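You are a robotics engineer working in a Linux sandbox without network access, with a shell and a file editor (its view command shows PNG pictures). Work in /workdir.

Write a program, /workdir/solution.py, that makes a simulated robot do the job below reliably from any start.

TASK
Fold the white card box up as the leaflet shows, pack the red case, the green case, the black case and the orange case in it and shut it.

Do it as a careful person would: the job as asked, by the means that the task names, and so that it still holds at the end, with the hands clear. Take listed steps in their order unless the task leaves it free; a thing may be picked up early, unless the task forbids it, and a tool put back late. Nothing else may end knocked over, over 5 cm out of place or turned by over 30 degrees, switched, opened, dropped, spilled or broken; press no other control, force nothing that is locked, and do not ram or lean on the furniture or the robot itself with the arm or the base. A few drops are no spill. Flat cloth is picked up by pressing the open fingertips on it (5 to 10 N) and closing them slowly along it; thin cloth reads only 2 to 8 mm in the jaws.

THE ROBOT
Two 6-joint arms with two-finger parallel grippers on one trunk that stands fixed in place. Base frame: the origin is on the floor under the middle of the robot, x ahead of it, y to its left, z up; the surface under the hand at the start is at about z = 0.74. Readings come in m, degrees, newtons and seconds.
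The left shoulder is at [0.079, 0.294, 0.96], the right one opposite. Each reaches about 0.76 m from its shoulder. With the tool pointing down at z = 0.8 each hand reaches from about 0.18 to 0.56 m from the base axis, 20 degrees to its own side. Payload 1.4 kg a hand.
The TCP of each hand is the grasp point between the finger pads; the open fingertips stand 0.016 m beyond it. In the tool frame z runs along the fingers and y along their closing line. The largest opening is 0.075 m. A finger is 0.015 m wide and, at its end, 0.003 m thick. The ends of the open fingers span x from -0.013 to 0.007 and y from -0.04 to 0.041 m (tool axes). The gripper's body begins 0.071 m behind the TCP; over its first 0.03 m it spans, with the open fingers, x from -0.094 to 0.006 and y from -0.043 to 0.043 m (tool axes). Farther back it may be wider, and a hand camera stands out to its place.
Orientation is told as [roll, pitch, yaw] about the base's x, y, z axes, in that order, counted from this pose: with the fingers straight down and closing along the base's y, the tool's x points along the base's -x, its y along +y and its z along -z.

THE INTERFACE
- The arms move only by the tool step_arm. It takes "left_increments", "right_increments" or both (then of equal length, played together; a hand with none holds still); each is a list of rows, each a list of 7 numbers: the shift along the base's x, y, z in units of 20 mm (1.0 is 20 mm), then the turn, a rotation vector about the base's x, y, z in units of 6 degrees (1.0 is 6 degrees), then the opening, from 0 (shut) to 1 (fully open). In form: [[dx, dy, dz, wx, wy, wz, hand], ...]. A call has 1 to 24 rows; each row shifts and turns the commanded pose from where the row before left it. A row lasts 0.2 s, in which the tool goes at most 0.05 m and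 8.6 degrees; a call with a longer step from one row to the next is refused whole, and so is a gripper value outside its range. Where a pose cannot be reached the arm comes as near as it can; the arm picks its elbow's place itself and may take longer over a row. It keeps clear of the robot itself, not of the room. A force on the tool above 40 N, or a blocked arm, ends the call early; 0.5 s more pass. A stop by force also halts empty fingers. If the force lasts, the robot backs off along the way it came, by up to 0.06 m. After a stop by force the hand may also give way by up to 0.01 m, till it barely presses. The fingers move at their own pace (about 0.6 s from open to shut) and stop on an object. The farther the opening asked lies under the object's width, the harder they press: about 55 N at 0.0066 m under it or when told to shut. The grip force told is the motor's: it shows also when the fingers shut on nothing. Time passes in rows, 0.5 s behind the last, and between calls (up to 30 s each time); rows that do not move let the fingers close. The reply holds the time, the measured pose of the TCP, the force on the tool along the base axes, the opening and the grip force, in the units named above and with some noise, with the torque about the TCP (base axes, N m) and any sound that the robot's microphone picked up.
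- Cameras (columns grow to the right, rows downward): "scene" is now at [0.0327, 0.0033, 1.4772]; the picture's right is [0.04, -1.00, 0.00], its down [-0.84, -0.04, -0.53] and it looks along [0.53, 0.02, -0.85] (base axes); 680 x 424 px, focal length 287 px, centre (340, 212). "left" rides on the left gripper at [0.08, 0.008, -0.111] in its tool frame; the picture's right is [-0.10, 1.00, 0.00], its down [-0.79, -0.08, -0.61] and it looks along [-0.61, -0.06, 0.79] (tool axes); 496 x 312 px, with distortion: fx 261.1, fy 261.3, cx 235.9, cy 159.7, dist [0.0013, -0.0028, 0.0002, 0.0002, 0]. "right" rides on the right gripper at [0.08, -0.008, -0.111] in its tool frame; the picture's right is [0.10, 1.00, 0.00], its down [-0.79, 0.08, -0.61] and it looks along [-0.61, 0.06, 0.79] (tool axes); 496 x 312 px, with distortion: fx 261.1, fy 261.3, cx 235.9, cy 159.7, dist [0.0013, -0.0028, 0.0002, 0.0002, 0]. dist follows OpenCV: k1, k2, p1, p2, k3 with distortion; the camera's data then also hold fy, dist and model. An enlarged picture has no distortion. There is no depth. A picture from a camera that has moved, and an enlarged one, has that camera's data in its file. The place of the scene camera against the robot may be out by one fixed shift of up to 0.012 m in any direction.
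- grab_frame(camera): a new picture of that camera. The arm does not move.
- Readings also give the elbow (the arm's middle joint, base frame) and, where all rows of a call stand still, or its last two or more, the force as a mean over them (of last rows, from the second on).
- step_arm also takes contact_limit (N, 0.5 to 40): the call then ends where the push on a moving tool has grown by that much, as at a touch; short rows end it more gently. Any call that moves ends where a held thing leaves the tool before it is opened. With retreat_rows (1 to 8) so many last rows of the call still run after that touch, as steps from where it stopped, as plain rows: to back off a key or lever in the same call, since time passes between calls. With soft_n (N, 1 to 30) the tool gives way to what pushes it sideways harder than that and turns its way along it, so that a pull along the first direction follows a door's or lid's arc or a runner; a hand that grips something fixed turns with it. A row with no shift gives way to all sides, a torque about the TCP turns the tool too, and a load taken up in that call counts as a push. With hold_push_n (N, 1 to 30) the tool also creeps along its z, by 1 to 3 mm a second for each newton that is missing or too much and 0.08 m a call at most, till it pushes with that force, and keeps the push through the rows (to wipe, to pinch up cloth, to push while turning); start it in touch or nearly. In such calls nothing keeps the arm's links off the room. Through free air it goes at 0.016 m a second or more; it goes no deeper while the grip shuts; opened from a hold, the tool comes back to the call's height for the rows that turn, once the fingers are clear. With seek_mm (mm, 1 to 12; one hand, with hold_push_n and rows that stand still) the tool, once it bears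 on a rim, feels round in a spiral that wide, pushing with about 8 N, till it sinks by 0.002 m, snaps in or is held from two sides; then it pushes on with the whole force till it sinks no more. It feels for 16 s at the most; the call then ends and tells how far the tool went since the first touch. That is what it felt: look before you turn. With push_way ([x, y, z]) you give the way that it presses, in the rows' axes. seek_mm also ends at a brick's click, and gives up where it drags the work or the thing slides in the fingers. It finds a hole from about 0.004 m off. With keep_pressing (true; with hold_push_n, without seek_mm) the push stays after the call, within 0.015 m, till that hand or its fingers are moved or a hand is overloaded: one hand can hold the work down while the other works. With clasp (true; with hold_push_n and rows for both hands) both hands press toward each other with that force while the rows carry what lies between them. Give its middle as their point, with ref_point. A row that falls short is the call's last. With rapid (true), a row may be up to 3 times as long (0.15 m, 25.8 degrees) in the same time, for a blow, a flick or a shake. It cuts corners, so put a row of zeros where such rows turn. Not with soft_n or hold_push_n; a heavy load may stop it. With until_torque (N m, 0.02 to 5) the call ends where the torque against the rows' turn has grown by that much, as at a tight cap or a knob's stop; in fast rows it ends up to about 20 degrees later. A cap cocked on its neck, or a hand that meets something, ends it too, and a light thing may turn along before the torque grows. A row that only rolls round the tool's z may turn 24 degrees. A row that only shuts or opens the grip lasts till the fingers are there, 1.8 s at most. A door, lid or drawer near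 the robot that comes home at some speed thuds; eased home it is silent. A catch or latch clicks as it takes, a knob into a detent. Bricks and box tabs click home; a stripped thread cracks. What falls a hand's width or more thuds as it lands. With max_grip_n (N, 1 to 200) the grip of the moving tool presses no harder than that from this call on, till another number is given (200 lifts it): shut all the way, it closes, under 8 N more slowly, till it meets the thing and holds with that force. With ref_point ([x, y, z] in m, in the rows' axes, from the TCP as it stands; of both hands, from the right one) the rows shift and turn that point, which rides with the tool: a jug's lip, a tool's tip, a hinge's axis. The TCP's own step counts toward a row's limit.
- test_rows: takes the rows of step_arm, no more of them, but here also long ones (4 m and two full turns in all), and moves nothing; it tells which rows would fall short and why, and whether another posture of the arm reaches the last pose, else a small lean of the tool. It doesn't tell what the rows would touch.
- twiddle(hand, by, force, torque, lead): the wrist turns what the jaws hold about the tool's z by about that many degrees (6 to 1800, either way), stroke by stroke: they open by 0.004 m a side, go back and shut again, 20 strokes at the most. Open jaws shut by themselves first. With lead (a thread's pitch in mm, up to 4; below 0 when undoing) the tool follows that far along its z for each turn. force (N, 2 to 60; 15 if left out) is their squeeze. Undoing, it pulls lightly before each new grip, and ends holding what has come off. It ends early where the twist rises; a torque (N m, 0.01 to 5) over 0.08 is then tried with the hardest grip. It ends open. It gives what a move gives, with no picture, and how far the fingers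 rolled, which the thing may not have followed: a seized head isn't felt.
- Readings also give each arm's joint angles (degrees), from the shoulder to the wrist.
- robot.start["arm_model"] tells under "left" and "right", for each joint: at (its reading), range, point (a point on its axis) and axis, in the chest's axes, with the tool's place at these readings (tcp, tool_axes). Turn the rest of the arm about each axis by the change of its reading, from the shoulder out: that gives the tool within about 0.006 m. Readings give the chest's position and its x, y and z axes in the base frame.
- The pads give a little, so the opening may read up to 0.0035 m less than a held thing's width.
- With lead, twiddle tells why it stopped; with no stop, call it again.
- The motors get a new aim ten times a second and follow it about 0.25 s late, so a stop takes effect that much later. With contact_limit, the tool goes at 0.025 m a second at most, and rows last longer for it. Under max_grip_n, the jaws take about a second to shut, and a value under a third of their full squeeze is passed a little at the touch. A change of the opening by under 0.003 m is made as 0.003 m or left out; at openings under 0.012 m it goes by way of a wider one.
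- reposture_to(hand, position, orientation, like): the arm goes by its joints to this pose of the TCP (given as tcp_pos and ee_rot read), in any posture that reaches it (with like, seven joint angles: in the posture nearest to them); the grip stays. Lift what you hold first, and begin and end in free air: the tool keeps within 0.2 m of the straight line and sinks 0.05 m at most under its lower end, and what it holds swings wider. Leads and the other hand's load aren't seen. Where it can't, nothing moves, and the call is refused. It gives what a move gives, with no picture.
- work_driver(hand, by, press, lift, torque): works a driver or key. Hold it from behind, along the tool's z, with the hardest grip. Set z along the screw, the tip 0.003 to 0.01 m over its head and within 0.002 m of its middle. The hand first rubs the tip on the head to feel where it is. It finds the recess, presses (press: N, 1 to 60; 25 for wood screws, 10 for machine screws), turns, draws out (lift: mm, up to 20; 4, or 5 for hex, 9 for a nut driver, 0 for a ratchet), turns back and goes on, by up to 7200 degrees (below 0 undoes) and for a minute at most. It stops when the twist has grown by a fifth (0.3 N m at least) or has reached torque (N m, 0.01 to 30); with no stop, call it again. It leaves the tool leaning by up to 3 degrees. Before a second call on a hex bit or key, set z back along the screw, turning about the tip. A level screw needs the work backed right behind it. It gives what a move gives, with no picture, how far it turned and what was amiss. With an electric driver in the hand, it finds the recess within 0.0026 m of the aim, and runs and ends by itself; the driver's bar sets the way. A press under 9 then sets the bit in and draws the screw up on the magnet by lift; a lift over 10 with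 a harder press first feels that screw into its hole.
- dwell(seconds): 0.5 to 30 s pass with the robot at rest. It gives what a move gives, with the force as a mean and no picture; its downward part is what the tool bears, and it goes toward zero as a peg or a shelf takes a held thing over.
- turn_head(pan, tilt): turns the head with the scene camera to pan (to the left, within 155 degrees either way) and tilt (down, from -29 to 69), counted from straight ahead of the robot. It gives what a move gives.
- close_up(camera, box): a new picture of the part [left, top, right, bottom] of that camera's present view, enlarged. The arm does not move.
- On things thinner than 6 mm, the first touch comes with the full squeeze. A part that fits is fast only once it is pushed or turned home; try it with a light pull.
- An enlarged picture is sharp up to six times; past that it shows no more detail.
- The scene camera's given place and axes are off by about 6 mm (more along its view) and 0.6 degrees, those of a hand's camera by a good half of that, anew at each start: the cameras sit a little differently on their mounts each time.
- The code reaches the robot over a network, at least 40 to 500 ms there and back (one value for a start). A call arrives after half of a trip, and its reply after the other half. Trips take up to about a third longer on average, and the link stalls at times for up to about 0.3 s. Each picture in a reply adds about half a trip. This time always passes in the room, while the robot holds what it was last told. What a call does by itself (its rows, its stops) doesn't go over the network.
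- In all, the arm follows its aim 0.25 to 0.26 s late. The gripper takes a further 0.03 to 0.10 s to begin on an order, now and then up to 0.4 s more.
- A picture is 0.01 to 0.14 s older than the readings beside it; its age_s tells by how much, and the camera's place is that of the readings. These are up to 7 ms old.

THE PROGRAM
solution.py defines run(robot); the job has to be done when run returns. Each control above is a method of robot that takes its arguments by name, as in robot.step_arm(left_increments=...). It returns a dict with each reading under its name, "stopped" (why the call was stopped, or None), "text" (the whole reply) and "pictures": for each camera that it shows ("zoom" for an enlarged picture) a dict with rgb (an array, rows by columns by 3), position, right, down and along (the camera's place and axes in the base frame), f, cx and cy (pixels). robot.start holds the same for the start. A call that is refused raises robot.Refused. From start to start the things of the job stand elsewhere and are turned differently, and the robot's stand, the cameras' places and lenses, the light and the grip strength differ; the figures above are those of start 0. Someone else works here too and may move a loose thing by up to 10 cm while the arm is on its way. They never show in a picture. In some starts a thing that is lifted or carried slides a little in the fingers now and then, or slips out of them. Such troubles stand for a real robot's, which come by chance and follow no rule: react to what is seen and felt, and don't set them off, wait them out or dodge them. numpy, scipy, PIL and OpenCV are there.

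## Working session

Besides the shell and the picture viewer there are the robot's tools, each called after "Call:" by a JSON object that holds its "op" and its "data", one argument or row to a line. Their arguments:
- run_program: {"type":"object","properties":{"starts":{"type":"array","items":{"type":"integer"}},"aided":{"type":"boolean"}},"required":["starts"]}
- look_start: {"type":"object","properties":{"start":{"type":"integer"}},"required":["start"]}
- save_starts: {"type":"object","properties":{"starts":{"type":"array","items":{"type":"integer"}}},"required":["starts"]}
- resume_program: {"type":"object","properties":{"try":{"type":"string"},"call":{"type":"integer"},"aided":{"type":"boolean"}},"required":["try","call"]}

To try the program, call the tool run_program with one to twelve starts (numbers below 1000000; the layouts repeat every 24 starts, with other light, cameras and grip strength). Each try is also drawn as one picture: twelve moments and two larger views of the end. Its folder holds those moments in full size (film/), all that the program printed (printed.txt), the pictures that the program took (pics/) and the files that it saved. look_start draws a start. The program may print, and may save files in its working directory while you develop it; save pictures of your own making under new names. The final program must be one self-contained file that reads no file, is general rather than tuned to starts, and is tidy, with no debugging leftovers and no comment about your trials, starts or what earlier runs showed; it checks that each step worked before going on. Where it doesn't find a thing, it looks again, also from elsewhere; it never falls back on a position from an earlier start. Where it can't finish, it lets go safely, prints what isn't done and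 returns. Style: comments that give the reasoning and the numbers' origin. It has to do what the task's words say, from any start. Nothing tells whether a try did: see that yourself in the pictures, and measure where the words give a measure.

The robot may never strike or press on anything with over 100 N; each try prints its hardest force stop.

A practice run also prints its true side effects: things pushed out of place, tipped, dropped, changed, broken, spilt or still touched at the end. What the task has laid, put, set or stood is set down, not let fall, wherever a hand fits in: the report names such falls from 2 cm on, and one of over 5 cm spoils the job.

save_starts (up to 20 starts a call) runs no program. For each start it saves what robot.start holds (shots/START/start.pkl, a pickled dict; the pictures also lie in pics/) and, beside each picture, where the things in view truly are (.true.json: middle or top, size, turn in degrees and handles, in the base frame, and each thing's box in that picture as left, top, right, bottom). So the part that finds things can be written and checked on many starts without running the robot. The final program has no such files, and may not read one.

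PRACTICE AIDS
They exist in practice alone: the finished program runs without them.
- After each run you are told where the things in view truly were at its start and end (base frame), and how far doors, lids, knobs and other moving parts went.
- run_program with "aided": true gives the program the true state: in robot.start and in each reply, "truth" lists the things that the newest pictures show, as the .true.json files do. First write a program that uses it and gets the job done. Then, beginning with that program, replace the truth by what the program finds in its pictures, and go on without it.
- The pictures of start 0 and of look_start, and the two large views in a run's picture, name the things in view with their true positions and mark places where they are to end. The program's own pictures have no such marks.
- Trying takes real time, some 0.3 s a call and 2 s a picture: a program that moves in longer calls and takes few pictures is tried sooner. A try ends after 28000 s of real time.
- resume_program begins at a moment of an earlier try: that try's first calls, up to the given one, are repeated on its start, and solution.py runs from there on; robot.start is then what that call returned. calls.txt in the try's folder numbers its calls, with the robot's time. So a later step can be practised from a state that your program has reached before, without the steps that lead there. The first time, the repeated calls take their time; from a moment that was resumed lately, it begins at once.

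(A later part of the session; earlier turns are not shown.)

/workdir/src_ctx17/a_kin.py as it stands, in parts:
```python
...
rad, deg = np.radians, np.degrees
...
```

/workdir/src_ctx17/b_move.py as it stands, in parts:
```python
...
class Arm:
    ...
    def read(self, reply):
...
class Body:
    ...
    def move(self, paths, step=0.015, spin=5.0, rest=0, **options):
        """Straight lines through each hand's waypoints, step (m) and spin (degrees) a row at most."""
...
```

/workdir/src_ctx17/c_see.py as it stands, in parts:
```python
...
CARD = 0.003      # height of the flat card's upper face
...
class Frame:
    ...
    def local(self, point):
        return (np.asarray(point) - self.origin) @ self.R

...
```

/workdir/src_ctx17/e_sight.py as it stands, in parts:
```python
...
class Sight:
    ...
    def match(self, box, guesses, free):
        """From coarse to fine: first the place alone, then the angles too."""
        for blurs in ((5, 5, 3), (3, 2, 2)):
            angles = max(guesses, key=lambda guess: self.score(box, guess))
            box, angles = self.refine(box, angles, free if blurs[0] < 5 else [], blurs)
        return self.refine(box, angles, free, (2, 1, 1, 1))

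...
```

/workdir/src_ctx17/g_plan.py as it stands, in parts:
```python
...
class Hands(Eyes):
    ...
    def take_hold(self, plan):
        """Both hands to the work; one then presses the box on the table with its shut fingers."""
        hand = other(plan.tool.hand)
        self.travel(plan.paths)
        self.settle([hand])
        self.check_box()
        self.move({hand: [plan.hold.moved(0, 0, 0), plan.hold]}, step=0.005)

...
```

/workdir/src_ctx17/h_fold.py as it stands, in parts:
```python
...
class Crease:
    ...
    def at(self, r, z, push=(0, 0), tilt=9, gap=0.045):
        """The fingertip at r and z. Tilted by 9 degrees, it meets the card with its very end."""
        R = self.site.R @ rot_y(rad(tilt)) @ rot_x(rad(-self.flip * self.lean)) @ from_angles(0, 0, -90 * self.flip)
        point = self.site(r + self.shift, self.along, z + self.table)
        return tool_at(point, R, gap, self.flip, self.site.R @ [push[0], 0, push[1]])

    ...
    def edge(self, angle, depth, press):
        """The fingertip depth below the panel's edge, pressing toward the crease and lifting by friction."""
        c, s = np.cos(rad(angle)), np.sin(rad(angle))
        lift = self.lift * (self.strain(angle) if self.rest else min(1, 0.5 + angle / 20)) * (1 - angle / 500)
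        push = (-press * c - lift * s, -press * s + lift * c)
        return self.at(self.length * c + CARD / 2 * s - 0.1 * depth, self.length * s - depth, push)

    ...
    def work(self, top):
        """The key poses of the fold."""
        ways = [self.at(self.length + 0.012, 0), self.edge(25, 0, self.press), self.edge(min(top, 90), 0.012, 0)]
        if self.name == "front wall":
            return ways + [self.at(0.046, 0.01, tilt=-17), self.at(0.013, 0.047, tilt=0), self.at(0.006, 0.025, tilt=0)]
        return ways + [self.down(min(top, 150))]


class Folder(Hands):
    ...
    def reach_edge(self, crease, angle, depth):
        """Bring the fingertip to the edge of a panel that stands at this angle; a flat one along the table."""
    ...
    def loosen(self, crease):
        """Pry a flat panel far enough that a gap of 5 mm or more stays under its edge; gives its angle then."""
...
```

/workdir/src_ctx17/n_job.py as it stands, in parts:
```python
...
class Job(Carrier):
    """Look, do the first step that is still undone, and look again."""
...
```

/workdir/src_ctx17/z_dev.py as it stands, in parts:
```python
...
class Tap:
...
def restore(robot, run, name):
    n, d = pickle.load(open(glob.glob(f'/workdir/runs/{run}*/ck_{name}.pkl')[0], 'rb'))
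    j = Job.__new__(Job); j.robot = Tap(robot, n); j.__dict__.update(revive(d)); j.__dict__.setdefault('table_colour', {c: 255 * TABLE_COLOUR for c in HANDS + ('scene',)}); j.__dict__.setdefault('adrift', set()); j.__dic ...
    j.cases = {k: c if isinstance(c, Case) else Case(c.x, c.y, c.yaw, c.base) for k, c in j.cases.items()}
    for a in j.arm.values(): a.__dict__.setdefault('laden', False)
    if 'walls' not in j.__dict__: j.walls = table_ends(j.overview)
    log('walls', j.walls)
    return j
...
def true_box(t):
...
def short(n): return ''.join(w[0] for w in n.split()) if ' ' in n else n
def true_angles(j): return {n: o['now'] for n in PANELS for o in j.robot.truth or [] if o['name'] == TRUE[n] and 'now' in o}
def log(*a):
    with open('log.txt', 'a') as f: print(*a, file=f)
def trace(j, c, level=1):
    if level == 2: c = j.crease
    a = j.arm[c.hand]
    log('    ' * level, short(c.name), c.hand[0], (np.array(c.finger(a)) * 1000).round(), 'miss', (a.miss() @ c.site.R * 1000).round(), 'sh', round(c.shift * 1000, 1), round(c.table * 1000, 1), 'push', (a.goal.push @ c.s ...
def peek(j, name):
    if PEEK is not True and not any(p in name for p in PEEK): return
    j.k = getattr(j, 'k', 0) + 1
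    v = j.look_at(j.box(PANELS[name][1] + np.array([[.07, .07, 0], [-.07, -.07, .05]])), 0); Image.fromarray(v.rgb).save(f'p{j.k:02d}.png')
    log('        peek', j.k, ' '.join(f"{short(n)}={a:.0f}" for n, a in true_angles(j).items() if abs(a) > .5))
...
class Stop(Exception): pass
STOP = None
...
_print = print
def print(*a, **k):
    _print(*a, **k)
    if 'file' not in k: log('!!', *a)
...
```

View /workdir/pics/m.png

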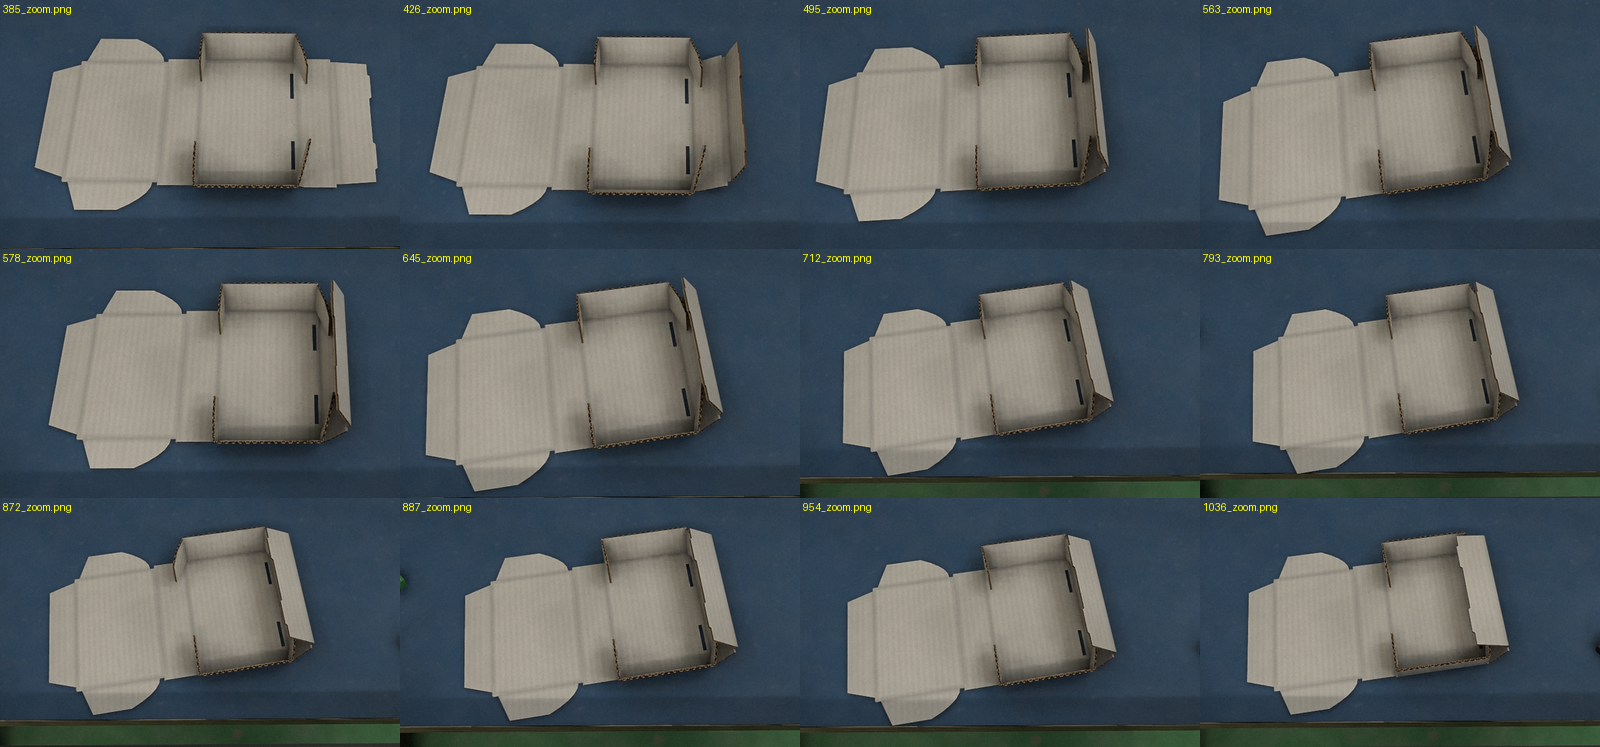

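```bash
cd /workdir && awk '$1>=385 && $1<=480 {printf "%s:%s:%s ", $1,$2,substr($4,1,5)}' runs/135_start1007/calls.txt; echo; cat src/z_dev.py | head -90; cat src/x1.py; cat mk.sh
```

```text
385:593.6:grab_ 386:593.9:close 387:596.3:test_ 388:600.5:step_ 389:604.6:step_ 390:605.5:step_ 391:606.3:step_ 392:607.2:step_ 393:607.4:close 394:609.9:step_ 395:613.2:step_ 396:616.4:step_ 397:618.5:step_ 398:618.8:test_ 399:623.2:step_ 400:627.7:step_ 401:629.6:step_ 402:631.1:step_ 403:631.3:test_ 404:634.8:step_ 405:638.3:step_ 406:640.3:step_ 407:642.2:step_ 408:642.4:test_ 409:646.1:step_ 410:649.8:step_ 411:651.3:step_ 412:654.8:step_ 413:657.4:step_ 414:657.7:test_ 415:662.8:step_ 416:664.6:step_ 417:666.6:step_ 418:666.9:test_ 419:670.4:step_ 420:673.9:step_ 421:676.2:step_ 422:677.8:step_ 423:677.9:test_ 424:681.7:step_ 425:685.4:step_ 426:686.6:step_ 427:690.1:step_ 428:692.8:step_ 429:693.0:test_ 430:698.1:step_ 431:700.0:step_ 432:701.4:step_ 433:701.6:test_ 434:705.1:step_ 435:708.6:step_ 436:710.5:step_ 437:712.5:step_ 438:712.8:test_ 439:716.5:step_ 440:720.1:step_ 441:721.4:step_ 442:724.9:step_ 443:727.6:step_ 444:728.8:step_ 445:730.6:step_ 446:732.3:step_ 447:732.5:test_ 448:735.8:step_ 449:738.9:step_ 450:739.0:grab_ 451:739.3:close 452:744.2:test_ 453:750.1:step_ 454:755.4:step_ 455:756.3:step_ 456:757.2:step_ 457:758.0:step_ 458:758.2:close 459:760.8:step_ 460:764.1:step_ 461:767.2:step_ 462:769.3:step_ 463:769.5:test_ 464:774.6:step_ 465:779.7:step_ 466:781.6:step_ 467:783.6:step_ 468:783.9:test_ 469:787.3:step_ 470:790.6:step_ 471:792.5:step_ 472:794.1:step_ 473:794.3:test_ 474:797.7:step_ 475:801.2:step_ 476:803.2:step_ 477:806.7:step_ 478:809.4:step_ 479:809.6:test_ 480:814.7:step_ 

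import pickle, glob, sys, time
from PIL import Image
np.set_printoptions(precision=2, suppress=True, linewidth=200)
PEEK = ()
class Tap:
    def __init__(s, robot, n=0):
        s._r = robot; s.n = n; s.start = robot.start; s.Refused = robot.Refused; s.truth = robot.start.get('truth'); s.t = 0
    def __getattr__(s, name):
        f = getattr(s._r, name)
        def g(**k):
            s.n += 1
            r = f(**k)
            if r.get('pictures'): s.truth = r.get('truth')
            s.t = r.get('time', s.t)
            for line in r.get('text', '').split('\n'):
                if 'heard' in line or 'click' in line: log('   <<', s.n, name, line[:100])
            return r
        return g
def checkpoint(j, name):
    d = {k: v for k, v in j.__dict__.items() if k not in ('robot', 'crease', 'reply')}
    pickle.dump((j.robot.n, plainify(d)), open(f'ck_{name}.pkl', 'wb'))
def plainify(o):
    if type(o).__name__ in ('Arm', 'Way', 'Frame', 'Case', 'View', 'Surroundings'): return {'__c': type(o).__name__, 'd': plainify({k: v for k, v in o.__dict__.items() if k != 'smooth'})}
    if type(o) is dict: return {k: plainify(v) for k, v in o.items()}
    if isinstance(o, (list, tuple)): return type(o)(plainify(v) for v in o)
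    return o
def revive(o):
    if type(o) is dict and '__c' in o:
        c = globals()[o['__c']]; x = c.__new__(c); x.__dict__.update(revive(o['d']))
        if o['__c'] == 'View': x.smooth = cv2.GaussianBlur(x.rgb.astype(np.float32), (0, 0), 0.7)
        if o['__c'] == 'Frame': x.__dict__.setdefault('base', 0.)
        return x
    if type(o) is dict: return {k: revive(v) for k, v in o.items()}
    if isinstance(o, (list, tuple)): return type(o)(revive(v) for v in o)
    return o
def restore(robot, run, name):
    n, d = pickle.load(open(glob.glob(f'/workdir/runs/{run}*/ck_{name}.pkl')[0], 'rb'))
    j = Job.__new__(Job); j.robot = Tap(robot, n); j.__dict__.update(revive(d)); j.__dict__.setdefault('table_colour', {c: 255 * TABLE_COLOUR for c in HANDS + ('scene',)}); j.__dict__.setdefault('adrift', set()); j.__dict__.setdefault('firmness', 1.0); j.__dict__.setdefault('used', Counter()); j.__dict__.setdefault('calibrated', True); j.__dict__.setdefault('clicked', j.angles['front wall'] == 90)
    j.cases = {k: c if isinstance(c, Case) else Case(c.x, c.y, c.yaw, c.base) for k, c in j.cases.items()}
    for a in j.arm.values(): a.__dict__.setdefault('laden', False)
    if 'walls' not in j.__dict__: j.walls = table_ends(j.overview)
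    log('walls', j.walls)
    return j
def snap(j, what):
    j.q = getattr(j, 'q', 0) + 1
    Image.fromarray((j.look(what) if isinstance(what, str) else j.look_at(what, 20)).rgb).save(f'q{j.q:02d}.png')
TRUE = {n: 'white card box ' + n.replace('wing', 'lid wing').replace('flap', 'lid flap') for n in PANELS}
def true_box(t):
    b = [o for o in t if o['name'] == 'white card box'][0]
    yaw = rad(b['yaw'] + 90); P = []; Q = []
    for n in ('left side', 'right side', 'front wall', 'back wall'):
        for o in t:
            if o['name'] == TRUE[n]: P.append(PANELS[n][1][:2]); Q.append(o['pivot'][:2])
    P = np.array(P + [[0, 0]]); Q = np.array(Q + [b['centre'][:2]])
    f = least_squares(lambda x: np.r_[(P @ rot_z(x[2])[:2, :2].T + x[:2] - Q).ravel(), (x[2] - yaw) * .06], [*b['centre'][:2], yaw]).x
    return Frame(*f), b['tilt']
def short(n): return ''.join(w[0] for w in n.split()) if ' ' in n else n
def true_angles(j): return {n: o['now'] for n in PANELS for o in j.robot.truth or [] if o['name'] == TRUE[n] and 'now' in o}
def log(*a):
    with open('log.txt', 'a') as f: print(*a, file=f)
def trace(j, c, level=1):
    if level == 2: c = j.crease
    a = j.arm[c.hand]
    log('    ' * level, short(c.name), c.hand[0], (np.array(c.finger(a)) * 1000).round(), 'miss', (a.miss() @ c.site.R * 1000).round(), 'sh', round(c.shift * 1000, 1), round(c.table * 1000, 1), 'push', (a.goal.push @ c.site.R)[::2].round(1), 'gap', round(a.gap * 1000, 1))
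def peek(j, name):
    if PEEK is not True and not any(p in name for p in PEEK): return
    j.k = getattr(j, 'k', 0) + 1
    v = j.look_at(j.box(PANELS[name][1] + np.array([[.07, .07, 0], [-.07, -.07, .05]])), 0); Image.fromarray(v.rgb).save(f'p{j.k:02d}.png')
    log('        peek', j.k, ' '.join(f"{short(n)}={a:.0f}" for n, a in true_angles(j).items() if abs(a) > .5))
Body.peek = peek; Body.trace = trace
def keep(j, v, box, angles, *misfit):
    j.s = getattr(j, 's', 0) + 1
    Image.fromarray(v.rgb).save(f's{j.s:02d}.png')
    pickle.dump(plainify(dict(view=v, box=box, angles=angles, truth=j.robot.truth, prior=(j.box, j.guesses(), sorted(j.loose)))), open(f's{j.s:02d}.pkl', 'wb'))
    t = true_angles(j); e = ''
    if any(o['name'] == 'white card box' for o in j.robot.truth or []):
        b = true_box(j.robot.truth)[0]; e = np.array([(box.x - b.x) * 1000, (box.y - b.y) * 1000, deg(wrap(box.yaw - b.yaw))]).round(1)
    log(f' s{j.s}', box, e, np.round(misfit, 2), ' '.join(f"{short(n)}={angles[n]:.0f}" + (f"/{t[n]:.0f}" if n in t and abs(t[n] - angles[n]) > 2.5 else '') for n in PANELS if angles[n] and n in j.loose or abs(t.get(n, 0) - angles[n]) > 4))
class Stop(Exception): pass
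STOP = None
def report(j, steps):
    j.p = getattr(j, 'p', 0) + 1
    checkpoint(j, j.p)
    log(f'P{j.p} call {j.robot.n} t {j.robot.t:.0f} cpu {time.process_time():.0f}:', steps[:1], j.tries[steps[0]] if steps else '')
    if STOP and STOP(j, steps): raise Stop()
_print = print
def print(*a, **k):
    _print(*a, **k)
    if 'file' not in k: log('!!', *a)
def run(robot):
    global PEEK, STOP
    STOP = lambda j, steps: steps == ['lid']
    j = restore(robot, '126_start62', 27)
    try: j.work()
    except Stop: pass
#!/bin/bash
cd /workdir/src; cat [a-w]_*.py z_dev.py $1.py > ../solution.py; python3 -m py_compile ../solution.py
```

```bash
cd /workdir && for f in runs/13[134]_*/log.txt runs/12[5-9]_*/log.txt; do awk '/^P.*front wall.\] 0/{p=1;n=0} p&&/peek/{n++; if(n<=2) printf "%s | ", $0; } p&&/fw r/&&n==0{printf "%s", $0} p&&/press|!!/{print " n=" n; p=0}' $f | tr -s ' ' | sed 's/lbe=[0-9]* //g; s/rbe=[0-9]*//g; s/sh .*gap//; s/peek [0-9]*//g'; done | head -60
```

```text
 fw r [15. 39.] miss [-1. 1. -0.]  42.6  fw=84 wt=72 iw=5 ls=70 lfe=117 rs=72 rfe=115  |  fw=82 wt=77 iw=7 ls=85 lfe=88 rs=85 rfe=88  | n=5
 fw r [14. 38.] miss [-3. -0. -1.]  44.8  fw=89 wt=72 iw=4 ls=73 lfe=125 rs=76 rfe=122  |  fw=89 wt=77 iw=6 ls=88 lfe=90 rs=88 rfe=90  | n=5
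 fw r [15. 39.] miss [-1. 0. -0.]  42.5  fw=87 wt=71 iw=5 ls=72 lfe=121 rs=72 rfe=121  |  fw=85 wt=74 iw=7 ls=78 lfe=113 rs=86 rfe=90  | n=8
 fw r [15. 40.] miss [-2. -2. 1.]  44.8  fw=94 wt=60 iw=5 ls=72 lfe=120 rs=72 rfe=120  |  fw=90 wt=66 iw=7 ls=76 lfe=116 rs=88 rfe=90  | n=8
 fw r [14. 41.] miss [-2. -1. 2.]  42.5  fw=85 wt=70 iw=5 ls=59 lfe=122 rs=68 rfe=117  |  fw=85 wt=73 iw=7 ls=85 lfe=91 rs=86 rfe=89  | n=5
 fw r [14. 40.] miss [-2. -0. 0.]  42.4  fw=83 wt=75 iw=5 ls=72 lfe=118 rs=71 rfe=119  |  fw=82 wt=78 iw=7 ls=85 lfe=88 rs=85 rfe=88  | n=5
 fw r [17. 40.] miss [ 0. -1. 1.]  42.6  fw=83 wt=74 iw=5 ls=69 lfe=118 rs=70 rfe=117  |  fw=82 wt=78 iw=7 ls=85 lfe=88 rs=85 rfe=88  rw=1 | n=5
 fw r [15. 40.] miss [-1. -1. 1.]  42.7  fw=83 wt=74 iw=6 ls=70 lfe=120 rs=71 rfe=119  |  fw=82 wt=78 iw=7 ls=85 lfe=88 rs=85 rfe=88  | n=5
 fw r [15. 38.] miss [-2. -1. -1.]  44.5  fw=94 wt=64 iw=4 ls=72 lfe=125 rs=72 rfe=125  |  fw=90 wt=70 iw=5 ls=86 lfe=96 rs=88 rfe=90  | n=5
 fw r [14. 39.] miss [-2. 0. 0.]  44.6  fw=90 wt=72 iw=4 ls=73 lfe=126 rs=74 rfe=124  |  fw=88 wt=74 iw=6 ls=76 lfe=124 rs=88 rfe=89  | n=8
 fw r [15. 39.] miss [-2. 1. 0.]  44.7  fw=89 wt=72 iw=4 ls=73 lfe=124 rs=74 rfe=122  |  fw=88 wt=74 iw=6 ls=77 lfe=123 rs=88 rfe=89  | n=8
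 fw r [16. 38.] miss [-1. -2. -2.]  42.6  fw=95 wt=58 iw=5 ls=73 lfe=121 rs=71 rfe=122  |  fw=90 wt=66 iw=7 ls=84 lfe=99 rs=88 rfe=90  | n=5
 fw r [14. 40.] miss [-2. -0. 1.]  44.7  fw=90 wt=72 iw=4 ls=73 lfe=126 rs=73 rfe=126  |  fw=87 wt=78 iw=6 ls=88 lfe=89 rs=88 rfe=89  | n=5
 fw r [16. 39.] miss [-1. 1. -0.]  42.6  fw=82 wt=74 iw=5 ls=70 lfe=117 rs=73 rfe=114  |  fw=82 wt=77 iw=7 ls=85 lfe=88 rs=85 rfe=88  | n=5
 fw r [16. 39.] miss [-1. 0. -0.]  42.5  fw=85 wt=70 iw=5 ls=71 lfe=115 rs=70 rfe=117  |  fw=83 wt=78 iw=7 ls=86 lfe=89 rs=85 rfe=89  rw=1 | n=5
 fw r [14. 41.] miss [-3. 0. 2.]  44.7  fw=83 wt=74 iw=5 ls=71 lfe=117 rs=71 rfe=117  |  fw=83 wt=79 iw=7 ls=86 lfe=89 rs=86 rfe=89  | n=5
 fw r [15. 41.] miss [-2. -2. 2.]  42.5  fw=85 wt=71 iw=5 ls=68 lfe=120 rs=70 rfe=118  |  fw=86 wt=74 iw=6 ls=86 lfe=90 rs=87 rfe=89  | n=5
 fw r [15. 40.] miss [-2. -0. 1.]  42.6  fw=82 wt=74 iw=6 ls=69 lfe=116 rs=71 rfe=115  |  fw=82 wt=76 iw=8 ls=85 lfe=88 rs=85 rfe=88  | n=5
 fw r [15. 39.] miss [-1. -1. -0.]  44.5  fw=87 wt=71 iw=5 ls=73 lfe=118 rs=73 rfe=119  |  fw=87 wt=76 iw=6 ls=87 lfe=89 rs=87 rfe=89  | n=5
```

```bash
cd /workdir && cat > src/x1.py <<'EOF'
def run(robot):
    r = Tap(robot)
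    d = r.close_up(camera='scene', box=[290, 180, 380, 260]); Image.fromarray(d['pictures']['zoom']['rgb']).save('z.png')
    for c in ('right', 'left', 'scene'):
        d = r.grab_frame(camera=c); Image.fromarray(d['pictures'][c]['rgb']).save(c + '.png')
    class J: robot = r
    _print(' '.join(f"{short(n)}={a:.0f}" for n, a in true_angles(J).items() if abs(a) > .5))
    b = true_box(r.truth)[0]
    _print(b, (b.local(np.array(robot.start['right_tcp_pos'])) * 1000).round(), robot.start['right_ee_rot'], robot.start['right_opening'])
EOF
./mk.sh x1
```

```text
(no output)
```

Call:
{"op": "resume_program", "data": {
  "try": "135_start1007",
  "call": 396,
  "aided": true
}}

```text
start 1007: the program ran to its end; ended at 618 s after 4 calls; force stops 0; side effects: order box is still touched; order box inner is still touched; picture: runs/137_start1007/film.png
truly, at the start (base frame, m): white card box middle [0.459, 0.054, 0.741], turned -66.0 degrees; red case middle [0.325, 0.235, 0.749], turned 25.0 degrees; white card box inside top [0.461, 0.055, 0.743], turned -66.0 degrees; green case middle [0.41, 0.276, 0.749], turned 50.0 degrees; black case middle [0.325, -0.134, 0.749], turned -124.0 degrees; orange case middle [0.648, -0.16, 0.749], turned -38.0 degrees; white card box left front ear middle [0.337, 0.118, 0.741], turned to -0.0 degrees (shut 90.0, open 0.0); pressure plate middle [0.325, -0.45, 0.744], turned -90.0 degrees; stout brass core middle [0.34, -0.34, 0.751], turned -90.0 degrees; white card box left side middle [0.415, 0.153, 0.741], turned to 0.0 degrees (shut 90.0, open 0.0); thumb nut middle [0.34, -0.565, 0.747], turned -90.0 degrees; white card box wall top middle [0.36, 0.01, 0.741], turned to -0.0 degrees (shut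 90.0, open 0.0); white card box front wall middle [0.383, 0.02, 0.741], turned to -0.0 degrees (shut 90.0, open 0.0); white card box inner wall middle [0.338, 0.0, 0.741], turned to 0.0 degrees (shut 90.0, open 0.0); slim brass core middle [0.34, -0.28, 0.751], turned -90.0 degrees; mould clamp middle [0.46, -0.45, 0.776], turned -90.0 degrees
truly, at the end (base frame, m): white card box middle [0.379, 0.017, 0.741], turned -1.0 degrees; red case middle [0.325, 0.389, 0.749], turned 44.0 degrees; white card box inside top [0.379, 0.018, 0.743], turned -1.0 degrees; black case middle [0.313, -0.224, 0.749], turned -136.0 degrees; orange case middle [0.648, -0.16, 0.749], turned -38.0 degrees; white card box wall top middle [0.379, -0.039, 0.788], turned to 7.3 degrees (shut 90.0, open 0.0); white card box inner wall middle [0.379, -0.017, 0.795], turned to 64.5 degrees (shut 90.0, open 0.0); white card box front wall middle [0.379, -0.042, 0.763], turned to 97.2 degrees (shut 90.0, open 0.0); white card box back wall middle [0.38, 0.1, 0.742], turned to 0.0 degrees (shut 90.0, open 0.0); white card box right front ear middle [0.451, -0.03, 0.77], turned to 117.8 degrees (shut 90.0, open 0.0); white card box right back ear middle [0.452, 0.074, 0.77], turned to 89.6 degrees (shut 90.0, open 0.0); white card box left back ear middle [0.309, 0.076, 0.77], turned to 89.6 degrees (shut 90.0, open 0.0); white card box left front ear middle [0.307, -0.028, 0.77], turned to 117.3 degrees (shut 90.0, open 0.0); white card box right side middle [0.474, 0.015, 0.762], turned to 68.6 degrees (shut 90.0, open 0.0); white card box left side middle [0.285, 0.018, 0.762], turned to 69.0 degrees (shut 90.0, open 0.0); white card box lid middle [0.382, 0.178, 0.742], turned to -0.0 degrees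 (shut 90.0, open 0.0)
truly, parts that move: white card box left front ear turns from 90 (shut) to 0 (open) degrees: -0 at the start, -0 to 145.1 on the way, 117.3 at the end; white card box left side turns from 90 (shut) to 0 (open) degrees: 0 at the start, 0 to 129.6 on the way, 69 at the end; white card box wall top turns from 90 (shut) to 0 (open) degrees: -0 at the start, -0 to 14.7 on the way, 7.3 at the end; white card box front wall turns from 90 (shut) to 0 (open) degrees: -0 at the start, -0 to 97.2 on the way, 97.2 at the end; white card box inner wall turns from 90 (shut) to 0 (open) degrees: 0 at the start, 0 to 82 on the way, 64.5 at the end; white card box left back ear turns from 90 (shut) to 0 (open) degrees: 0 at the start, 0 to 172 on the way, 89.6 at the end; white card box back wall turns from 90 (shut) to 0 (open) degrees: -0 at the start, -0 to 0.8 on the way, 0 at the end; white card box right side turns from 90 (shut) to 0 (open) degrees: 0 at the start, 0 to 129.6 on the way, 68.6 at the end
fw=97 wt=7 iw=64 ls=69 lfe=117 lbe=90 rs=69 rfe=118 rbe=90
(0.3794, 0.0168, 89.3) [-65. -10.  60.] [18.3, 3.2, -2.6] 0.0436
```

```bash
cd /workdir && grep -n -A22 "^PANELS" src/d_model.py | head -60; python3 - <<'EOF'
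import glob,re,numpy as np
rows=[]
for f in sorted(glob.glob('runs/1[0-3][0-9]_*/log.txt')):
    L=open(f).read().split('\n')
    for i,l in enumerate(L):
        m=re.match(r'\s+fw (\w) \[ *(-?\d+)\. +(-?\d+)\.\] miss (\[.*?\]) sh (\S+) (\S+) push \[0\. 0\.\] gap (\S+)',l)
        if m and 'peek' in L[i+1] and 'peek' in L[i+3]:
            g=lambda s,n:(re.search(n+r'=(-?\d+)',s) or [0,0])[1]
            m2=re.match(r'\s+fw (\w) \[ *(-?\d+)\. +(-?\d+)\.\]',L[i+2])
            s=next((x for x in L[i+4:i+8] if x.startswith(' s')),'')
            rows.append((int(g(L[i+3],'iw')),f[5:-8],m[1],round(np.hypot(int(m[2]),int(m[3]))),m[6],g(L[i+1],'fw'),'->',m2[2],m2[3],g(L[i+3],'fw'),g(L[i+3],'wt'),g(L[i+3],'iw'),' '.join(re.findall(r'(?:wt|iw)=\S+',s))))
rows.sort()
print(len(rows))
for r in rows[:8]+rows[8:-14:6]+rows[-14:]: print(*r[1:])
EOF
```

```text
38:PANELS = box_panels()
39-SIDES = ("left side", "right side")
40-# Once its tabs are in their slots, the front wall holds these panels square.
41-LOCKED = dict.fromkeys(SIDES + ("left front ear", "right front ear", "front wall", "wall top", "inner wall"), 90.0)
42-
43-
44-def side_of(name):
45-    """1 for a panel of the box's left half, -1 for one of its right half."""
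46-    return np.sign(PANELS[name].crease[1])
47-
48-
49-def family(name):
50-    """A panel and all that hang on it."""
51-    return [name] + [n for child in PANELS if PANELS[child].parent == name for n in family(child)]
52-
53-
54-def folding(name, angles):
55-    """Turn and shift that take a panel from the flat blank to its place at these crease angles."""
56-    parent, crease, out, _ = PANELS[name]
57-    if parent is None:
58-        return np.eye(3), np.zeros(3)
59-    R, t = folding(parent, angles)
60-    bend = turn(np.cross(out, [0, 0, 1.0]) * rad(angles.get(name, 0)))
60
110_start13 r 47 1.3 69 -> 40 13 10 91 5 wt=42 iw=5
113_start3 r 46 -0.8 66 -> 40 16 16 85 5 wt=40 iw=4
113_start6 r 46 -0.8 70 -> 41 16 16 85 5 wt=40 iw=5
113_start9 r 47 -1.2 67 -> 40 15 13 88 5 wt=37 iw=6/1
133_start22 r 46 -1.6 71 -> 42 16 16 86 5 wt=44 iw=1
110_start12 r 48 -2.2 68 -> 43 13 10 90 6 wt=41 iw=5
110_start15 r 47 -1.9 67 -> 41 15 13 87 6 wt=41 iw=5
110_start8 r 48 -2.0 68 -> 42 13 11 89 6 wt=40 iw=5
123_start54 r 46 -0.8 68 -> 40 13 11 89 6 wt=43 iw=4
100_start8 r 48 -1.7 69 -> 42 14 11 89 7 wt=41 iw=4
126_start63 r 48 -2.0 68 -> 41 15 12 86 7 wt=39 iw=5
110_start4 r 46 0.0 65 -> 39 15 12 86 8 wt=40 iw=3
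126_start74 r 48 -0.3 64 -> 39 15 10 87 8 wt=44 iw=0
123_start58 r 49 -0.8 66 -> 42 15 11 86 9 wt=24 iw=15/1
100_start7 r 48 -0.3 68 -> 40 16 13 83 10 wt=38 iw=4
131_start76 r 48 -0.3 64 -> 39 16 12 83 10 wt=37 iw=2
131_start77 r 49 -0.9 65 -> 41 14 8 88 10 wt=41 iw=2
110_start5 r 49 -1.0 67 -> 42 15 10 85 11 wt=39 iw=3
113_start10 r 50 -1.3 68 -> 41 17 12 83 11 wt=40 iw=1
123_start50 r 49 -0.7 62 -> 39 14 8 87 11 wt=47
123_start57 r 51 0.0 45 -> 35 15 0 92 11 wt=37 iw=8
126_start76 r 48 -0.3 63 -> 38 15 11 84 11 wt=39 iw=0
131_start79 r 49 -0.5 66 -> 41 14 9 85 11 wt=37 iw=2
136_start1007 r 48 1.5 67 -> 42 13 10 84 11 wt=40 iw=1
123_start48 r 48 -1.5 66 -> 40 13 8 85 12 wt=43 iw=2
126_start81 r 50 -0.7 63 -> 41 15 9 85 12 wt=40 iw=1
123_start49 r 51 0.7 68 -> 42 16 10 83 13 wt=39 iw=1
113_start2 r 51 -0.2 65 -> 39 15 7 85 14 wt=41 iw=0
113_start15 r 51 -1.7 68 -> 42 18 12 78 15 wt=40 iw=2
```

```bash
cd /workdir && cat src/h_fold.py
```

```text
# ---------------------------------------------------------------- folding a panel up from the table
# A crease springs back to about 0.6 x (its farthest bend - 12 degrees), so sides and wings are
# bent as far as they go. The flap is bent to 90 only: it has to point down into the box later.

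def fold_recipe(name):
    """Spots for the holding hand (box frame), its force, and the angle to bend to.

    With friction of 0.3 under the card and 0.5 on it, a hold of 22 N stands a push of about 17 N.
    A side can be bent to 133 degrees before the hand meets the floor, and a wing till it lies flat.
    """
    away = -side_of(name)
    if "side" in name:
        return [(0, 0.035 * away), (0, 0.01 * away)], 22, 133
    if "wing" in name:
        return [(0.135, 0.03 * away), (0.135, 0), (0.17, 0.03 * away)], 22, 176
    if name == "flap":
        return [(0.13, 0), (0.13, 0.04), (0.13, -0.04)], 22, 90
    return [(0.02, 0), (0.02, 0.02), (0.02, -0.02), (0.03, 0)], 16, 78


class Crease:
    """Waypoints for one finger's inner face at a crease, in the upright plane across it.

    flip picks the finger, and lean tilts the hand along the crease. r is the distance outward
    from the crease and z the height above the table.
    """

    def __init__(self, box, name, hand, flip, lean, along=0.0):
        _, middle, out, outline = PANELS[name]
        self.name, self.hand, self.flip, self.lean, self.along = name, hand, flip, lean, along
        self.key = name, hand, flip, lean
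        self.site = Frame(*box(middle)[:2], box.yaw + np.arctan2(out[1], out[0]))
        self.length = max(((PANELS[n].outline - middle) @ out).max() for n in family(name))
        # Force at the edge that makes the crease yield: it takes 1.2 N m for each metre of its length.
        self.lift = 1.2 * np.ptp(outline @ np.cross([0, 0, 1], out)) / self.length
        # Friction on the edge gives half of the press; the holding hand stands 16 N.
        self.press = min(3.8 * self.lift, 16)
        self.table, self.shift, self.rest = 0.0, 0.0, 0.0   # what touching has told of z and r; the angle at rest

    def at(self, r, z, push=(0, 0), tilt=9, gap=0.045):
        """The fingertip at r and z. Tilted by 9 degrees, it meets the card with its very end."""
        R = self.site.R @ rot_y(rad(tilt)) @ rot_x(rad(-self.flip * self.lean)) @ from_angles(0, 0, -90 * self.flip)
        point = self.site(r + self.shift, self.along, z + self.table)
        return tool_at(point, R, gap, self.flip, self.site.R @ [push[0], 0, push[1]])

    def finger(self, arm):
        """r and z of the working fingertip."""
        p, R = arm.pose()
        r, _, z = self.site.local(2 * p - tool_at(p, R, arm.goal.gap, self.flip).p)
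        return r - self.shift, z - self.table

    def strain(self, angle):
        """The share of its full resistance that the crease gives at an angle."""
        return np.clip((angle - self.rest) / (0.7 * self.rest + 14), 0, 1)

    def edge(self, angle, depth, press):
        """The fingertip depth below the panel's edge, pressing toward the crease and lifting by friction."""
        c, s = np.cos(rad(angle)), np.sin(rad(angle))
        lift = self.lift * (self.strain(angle) if self.rest else min(1, 0.5 + angle / 20)) * (1 - angle / 500)
        push = (-press * c - lift * s, -press * s + lift * c)
        return self.at(self.length * c + CARD / 2 * s - 0.1 * depth, self.length * s - depth, push)

    def down(self, angle, effort=1.0):
        """The fingertip on the panel's outer face, pushing about square to it.

        The push leans toward the crease while the panel is upright, so that the finger gets a
        deeper hold, and away from it later, so that the finger doesn't slide off backward.
        """
        c, s = np.cos(rad(angle)), np.sin(rad(angle))
        force, reach = effort * self.lift / 0.66, 0.66 * self.length     # two thirds of the way to the edge
        inward = np.interp(angle, [90, 120, 160], [0.25, 0, -0.25])
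        push = force * np.array([-s - inward * c, c - inward * s])
        return self.at(reach * c + CARD / 2 * s, reach * s + CARD / 2 * (1 - c), push)

    def work(self, top):
        """The key poses of the fold."""
        ways = [self.at(self.length + 0.012, 0), self.edge(25, 0, self.press), self.edge(min(top, 90), 0.012, 0)]
        if self.name == "front wall":
            return ways + [self.at(0.046, 0.01, tilt=-17), self.at(0.013, 0.047, tilt=0), self.at(0.006, 0.025, tilt=0)]
        return ways + [self.down(min(top, 150))]


class Folder(Hands):
    """One hand holds the card down, and a finger of the other folds a panel."""

    def plan_fold(self, name):
        """A leaning finger pries badly. It may lean far only for the sides, before the box has a wall to be moved by."""
        spots, force, top = fold_recipe(name)
        points, tools = self.obstacles(family(name)), []
        for hand, flip, lean in product(HANDS, (1, -1), (0, 12, -12) + (24, -24) * (name in SIDES)):
            crease = Crease(self.box, name, hand, flip, lean)
            work = crease.work(top)
            margin = min(self.room(hand, work, points), 0.012, self.on_table(crease.site(crease.length + 0.012, 0, 0)))
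            tools.append((margin * (1 - abs(lean) / 50), crease, work))
        return self.team_up(tools, lambda hand: self.holds(hand, spots, force))

    def fold(self, plan):
        crease = plan.tool
        self.take_hold(plan)
        self.bend(crease, self.loosen(crease), fold_recipe(crease.name)[2])
        self.let_go(other(crease.hand))

    def reach_edge(self, crease, angle, depth):
        """Bring the fingertip to the edge of a panel that stands at this angle; a flat one along the table."""
        hand = crease.hand
        r, z = crease.length * np.cos(rad(angle)), crease.length * np.sin(rad(angle)) - depth
        down = 0 if angle else -6
        self.move({hand: [crease.at(r + 0.012, z), crease.at(r + 0.010, z, (0, down))]}, step=0.005)
        if down:
            crease.table += crease.finger(self.arm[hand])[1]
        self.move({hand: crease.at(r, z, (-1 + 0.5 * down, down))}, step=0.004)

    def pry(self, crease, top):
        """Lift a flat panel's edge by friction to top degrees, and ease it down again; gives the angle reached."""
        hand, length, angle, aim, more = crease.hand, crease.length, 0.0, 0.0, 0.0
        self.reach_edge(crease, 0, 0)
        self.move({hand: crease.at(length, 0, (-crease.press, -6))})
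        aside = self.arm[hand].miss() * [1, 1, 0]   # the finger stays where it has met the edge
        for _ in range(20):
            aim = np.clip(angle + 5, aim, top + 2)
            way = crease.edge(aim, 0, crease.press)
            way.p += aside
            way.push[2] += more
            self.move({hand: way})
            self.trace(crease)  #dev
            r, z = crease.finger(self.arm[hand])
            if r < length - 0.025:
                raise Trouble(f"the finger slipped off the {crease.name}")
            angle = deg(np.arcsin(min(z / length, 1)))
            if angle > top:
                break
            more -= SOFTEST * self.arm[hand].miss()[2]
        self.move({hand: [crease.edge(3, 0, 0.7 * crease.press), crease.at(length + 0.010, 0.003)]}, step=0.004)
        self.peek(crease.name)  #dev
        return angle

    def loosen(self, crease):
        """Pry a flat panel far enough that a gap of 5 mm or more stays under its edge; gives its angle then."""
        angle = self.angles[crease.name]
        if angle > 11 or crease.length * np.sin(rad(angle)) > 0.009:    # the gap is there, even if the fit errs by 3 degrees
            return angle
        # A first small lift leaves half a millimetre, which lets the finger in deeper. It then holds
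        # up to a slope of 30 degrees. The front wall's three creases share that bend and keep little of it.
        if crease.name == "front wall":
            self.pry(crease, 13)
            self.pry(crease, 27)
            return 4.5
        self.pry(crease, 9)
        return max(0.6 * (self.pry(crease, 25) - 13), 7)

    def bend(self, crease, start, top):
        """Get under the raised edge, push the panel on to top degrees, and ease it back.

        Let go at once, the panel snaps back and loses some of its set.
        """
        hand, length = crease.hand, crease.length
        depth = min(length * np.sin(rad(start)) - 0.001, 0.35 * length)
        crease.rest = start

        def lifting(angle):
            return crease.edge(angle, depth, crease.lift * np.interp(angle, [20, 60], [1.5, 0.3]))

        self.reach_edge(crease, start, depth)
        if start < 25:
            self.move({hand: lifting(start)}, step=0.004)
            crease.shift += np.clip(crease.finger(self.arm[hand])[0] - length * np.cos(rad(start + 5)), -0.006, 0.006)
        ways = [lifting(a) for a in np.arange(start, 60, 8.0)]
        ways += [crease.down(a, crease.strain(a) * np.interp(a, [85, 115], [0.85, 1]))
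                 for a in np.linspace(max(start, 80), min(top, 164), 9)]
        self.crease = crease  #dev
        if self.follow(hand, dense(ways, 0.004)) and top > 164:
            self.move({hand: crease.down(top, 1.7)}, step=0.0015)
        self.trace(crease); self.peek(crease.name)  #dev
        r, z = crease.finger(self.arm[hand])
        reached = min(deg(np.arctan2(z, r)) % 360, top)
        crease.rest = 0.6 * (reached - 12)
        angles = np.linspace(reached - 10, max(crease.rest - 20, 10), 6)
        self.move({hand: [crease.down(a, 0.8 * crease.strain(a)) for a in angles]}, step=0.003)
```

```bash
cd /workdir && sed -n 1,37p src/d_model.py; cat > src/x1.py <<'EOF'
def kink(self, plan):
        crease, hand = plan.tool, plan.tool.hand
        def held(wall, tilt, gap=0.0, push=(0, 0), L=0.046):
            return crease.at(L * np.cos(rad(wall)) + gap / 2, L * np.sin(rad(wall)) + CARD / 2, push, tilt, gap)
        self.take_hold(plan)
        start = self.loosen(crease)
        depth = min(crease.length * np.sin(rad(start)), 0.016)
        self.reach_edge(crease, start, depth)
        self.move({hand: [crease.edge(angle, max(depth, deeper), crease.lift * np.interp(angle, [10, 60], [1.8, 0.3]))
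                          for angle, deeper in zip(np.linspace(start, 78, 6), np.linspace(depth, 0.012, 6))]}, step=0.004)
        self.trace(crease); self.peek('front wall')  #dev
        self.move({hand: 2 * [held(78, 9, 0.02, (-1, 0), L=LL)] + [held(78, 9, L=LL)]}, step=0.006, max_grip_n=30, rest=3)
        self.trace(crease); self.peek('front wall')  #dev
        for w in [held(55, -5), held(30, -12), held(8, -17, 0, (0, -2))]:
            self.move({hand: w}, step=0.004, spin=3.0)
            self.trace(crease); self.peek('front wall')  #dev
        raise Stop()
Job.kink = kink
LL = 0.040
def run(robot):
    global PEEK, STOP
    PEEK = ('front wall',)
    j = restore(robot, '136_start1007', 12)
    try: j.work()
    except Stop: _print(''.join(open('log.txt').readlines()[-8:]))
EOF
./mk.sh x1
```

```text
# ---------------------------------------------------------------- the box's panels
# Each panel: its parent, the middle of its crease, the way it extends from there, and its outline
# when flat. They are written in mm, as measured. The creases lie in the middle of the card's thickness.

Panel = namedtuple("Panel", "parent crease out outline")


def mirrored(half):
    return half + [(u, -v) for u, v in half[::-1]]


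def box_panels():
    panels = {
        "floor": (None, (0, 0), (1, 0), mirrored([(-61.5, 86.5), (61.5, 86.5)])),
        "front wall": ("floor", (-61.5, 0), (-1, 0), mirrored([(-104.5, 87), (-61.5, 87)])),
        "wall top": ("front wall", (-104.5, 0), (-1, 0), mirrored([(-111.5, 84), (-104.5, 84)])),
        "inner wall": ("wall top", (-111.5, 0), (-1, 0), mirrored([(-151.5, 80.8), (-111.5, 84)])),
        "back wall": ("floor", (61.5, 0), (1, 0), mirrored([(61.5, 86.5), (104.5, 86.5)])),
        "lid": ("back wall", (104.5, 0), (1, 0), mirrored([(104.5, 82.5), (216.5, 82.5)])),
        "flap": ("lid", (216.5, 0), (1, 0), mirrored([(216.5, 77.3), (251.3, 65)]))}
    for name, s in SIDE.items():
        for part, (parent, crease, out, outline) in {
            "side": ("floor", (0, 86.5), (0, 1), [(-58.5, 86.5), (-58.5, 129.5), (58.5, 129.5), (58.5, 86.5)]),
            "front ear": (name + " side", (-58.5, 108.7), (-1, 0),
                          [(-58.5, 90), (-113, 90), (-113, 117.8), (-93.3, 127.5), (-58.5, 127.5)]),
            "back ear": (name + " side", (58.5, 108.7), (1, 0),
                         [(58.5, 127.5), (89, 127.5), (108.8, 117.6), (108.8, 90), (58.5, 90)]),
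            "wing": ("lid", (173, 82.5), (0, 1), [(111.5, 82.5), (116.5, 95.2), (125, 103), (135.5, 109.8),
                                                  (149, 116.6), (197, 116.6), (210.3, 82.5)])}.items():
            flip = np.array([1, s])
            panels[f"{name} {part}"] = (parent, crease * flip, out * flip, outline * flip)
    return {name: Panel(parent, np.r_[crease, 1.5] / 1000, np.r_[out, 0.0], np.c_[outline, [1.5] * len(outline)] / 1000)
            for name, (parent, crease, out, outline) in panels.items()}
```

Call:
{"op": "resume_program", "data": {
  "try": "136_start1007",
  "call": 364,
  "aided": true
}}

```text
start 1007: the program ran to its end; ended at 599 s after 44 calls; force stops 0; side effects: order box is still touched; order box front is still touched; order box roll is still touched; order box inner is still touched; picture: runs/138_start1007/film.png
truly, at the start (base frame, m): white card box middle [0.459, 0.054, 0.741], turned -66.0 degrees; red case middle [0.325, 0.235, 0.749], turned 25.0 degrees; white card box inside top [0.461, 0.055, 0.743], turned -66.0 degrees; green case middle [0.41, 0.276, 0.749], turned 50.0 degrees; black case middle [0.325, -0.134, 0.749], turned -124.0 degrees; orange case middle [0.648, -0.16, 0.749], turned -38.0 degrees; white card box left front ear middle [0.337, 0.118, 0.741], turned to -0.0 degrees (shut 90.0, open 0.0); pressure plate middle [0.325, -0.45, 0.744], turned -90.0 degrees; stout brass core middle [0.34, -0.34, 0.751], turned -90.0 degrees; white card box left side middle [0.415, 0.153, 0.741], turned to 0.0 degrees (shut 90.0, open 0.0); thumb nut middle [0.34, -0.565, 0.747], turned -90.0 degrees; white card box wall top middle [0.36, 0.01, 0.741], turned to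 -0.0 degrees (shut 90.0, open 0.0); white card box front wall middle [0.383, 0.02, 0.741], turned to -0.0 degrees (shut 90.0, open 0.0); white card box inner wall middle [0.338, 0.0, 0.741], turned to 0.0 degrees (shut 90.0, open 0.0); slim brass core middle [0.34, -0.28, 0.751], turned -90.0 degrees; mould clamp middle [0.46, -0.45, 0.776], turned -90.0 degrees
truly, at the end (base frame, m): white card box middle [0.381, 0.021, 0.741], turned -1.0 degrees; red case middle [0.324, 0.389, 0.749], turned 45.0 degrees; white card box inside top [0.381, 0.023, 0.743], turned -1.0 degrees; green case middle [0.415, 0.389, 0.749], turned 45.0 degrees; black case middle [0.316, -0.224, 0.749], turned -91.0 degrees; orange case middle [0.648, -0.16, 0.749], turned -38.0 degrees; white card box inner wall middle [0.38, -0.072, 0.788], turned to 4.9 degrees (shut 90.0, open 0.0); white card box wall top middle [0.38, -0.078, 0.764], turned to 73.3 degrees (shut 90.0, open 0.0); white card box front wall middle [0.38, -0.06, 0.751], turned to 26.7 degrees (shut 90.0, open 0.0); white card box back wall middle [0.382, 0.105, 0.741], turned to 0.0 degrees (shut 90.0, open 0.0); white card box right front ear middle [0.453, -0.046, 0.772], turned to 72.7 degrees (shut 90.0, open 0.0); white card box left back ear middle [0.309, 0.081, 0.771], turned to 89.8 degrees (shut 90.0, open 0.0); white card box right back ear middle [0.456, 0.079, 0.771], turned to 90.0 degrees (shut 90.0, open 0.0); white card box left front ear middle [0.309, -0.043, 0.772], turned to 75.8 degrees (shut 90.0, open 0.0); white card box left side middle [0.286, 0.023, 0.761], turned to 66.3 degrees (shut 90.0, open 0.0); white card box right side middle [0.477, 0.02, 0.761], turned to 64.2 degrees (shut 90.0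, open 0.0)
truly, parts that move: white card box left front ear turns from 90 (shut) to 0 (open) degrees: -0 at the start, -0 to 146.8 on the way, 75.8 at the end; white card box left side turns from 90 (shut) to 0 (open) degrees: 0 at the start, 0 to 131.5 on the way, 66.3 at the end; white card box wall top turns from 90 (shut) to 0 (open) degrees: -0 at the start, -0 to 73.3 on the way, 73.3 at the end; white card box front wall turns from 90 (shut) to 0 (open) degrees: -0 at the start, -0.1 to 71.7 on the way, 26.7 at the end; white card box inner wall turns from 90 (shut) to 0 (open) degrees: 0 at the start, 0 to 13.7 on the way, 4.9 at the end; white card box back wall turns from 90 (shut) to 0 (open) degrees: -0 at the start, -0.1 to 0.2 on the way, 0 at the end; white card box left back ear turns from 90 (shut) to 0 (open) degrees: 0 at the start, 0 to 172 on the way, 89.8 at the end; white card box right side turns from 90 (shut) to 0 (open) degrees: 0 at the start, 0 to 133.2 on the way, 64.2 at the end
     fw r [15. 40.] miss [ 7. -0. -1.] sh 0.0 1.3 push [0. 0.] gap 2.5
        peek 4 fw=68 wt=13 iw=2 ls=67 lfe=79 lbe=90 rs=64 rfe=78 rbe=90
     fw r [13. 40.] miss [-14.   2.   1.] sh 0.0 1.3 push [0. 0.] gap 2.7
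        peek 5 fw=72 wt=17 iw=3 ls=66 lfe=81 lbe=90 rs=64 rfe=80 rbe=90
     fw r [21. 37.] miss [-19.   2.  13.] sh 0.0 1.3 push [0. 0.] gap 2.7
        peek 6 fw=61 wt=33 iw=3 ls=66 lfe=76 lbe=90 rs=64 rfe=75 rbe=90
     fw r [38. 20.] miss [-8.  0. 13.] sh 0.0 1.3 push [ 0. -2.] gap 2.5
        peek 7 fw=27 wt=73 iw=5 ls=66 lfe=76 lbe=90 rs=64 rfe=73 rbe=90
```

```bash
cd /workdir && awk '$1>=335 && $1<=386 {printf "%s:%s:%s ", $1,$2,substr($4,1,5)}' runs/135_start1007/calls.txt; cp src/x1.py dev/x1_kink.py; cat > src/x1.py <<'EOF'
def run(robot):
    r = Tap(robot)
    d = r.close_up(camera='scene', box=[300, 180, 400, 260]); Image.fromarray(d['pictures']['zoom']['rgb']).save('z.png')
    for c in ('right', 'left', 'scene'):
        d = r.grab_frame(camera=c); Image.fromarray(d['pictures'][c]['rgb']).save(c + '.png')
    class J: robot = r
    _print(' '.join(f"{short(n)}={a:.0f}" for n, a in true_angles(J).items() if abs(a) > .5))
    b = true_box(r.truth)[0]
    _print(b, (b.local(np.array(robot.start['right_tcp_pos'])) * 1000).round(), robot.start['right_ee_rot'], robot.start['right_opening'])
EOF
cp src/x1.py dev/x1_look.py; ./mk.sh x1
```

```text
335:491.1:test_ 336:495.7:step_ 337:499.6:step_ 338:499.8:close 339:501.4:step_ 340:507.2:step_ 341:511.7:step_ 342:516.2:step_ 343:518.4:step_ 344:518.6:test_ 345:524.1:step_ 346:524.2:grab_ 347:524.6:close 348:526.3:test_ 349:530.5:step_ 350:534.2:step_ 351:535.1:step_ 352:535.2:close 353:537.8:step_ 354:539.3:step_ 355:541.1:step_ 356:542.1:step_ 357:543.5:step_ 358:544.4:step_ 359:545.3:step_ 360:547.6:step_ 361:548.9:step_ 362:550.1:step_ 363:551.2:step_ 364:552.5:step_ 365:553.4:step_ 366:554.3:step_ 367:555.2:step_ 368:556.1:step_ 369:557.0:step_ 370:557.9:step_ 371:561.4:step_ 372:562.4:step_ 373:563.7:step_ 374:567.6:step_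 375:571.5:step_ 376:574.9:step_ 377:578.8:step_ 378:580.8:step_ 379:582.5:step_ 380:584.0:step_ 381:586.0:step_ 382:586.3:test_ 383:590.0:step_ 384:593.5:step_ 385:593.6:grab_ 386:593.9:close 
```

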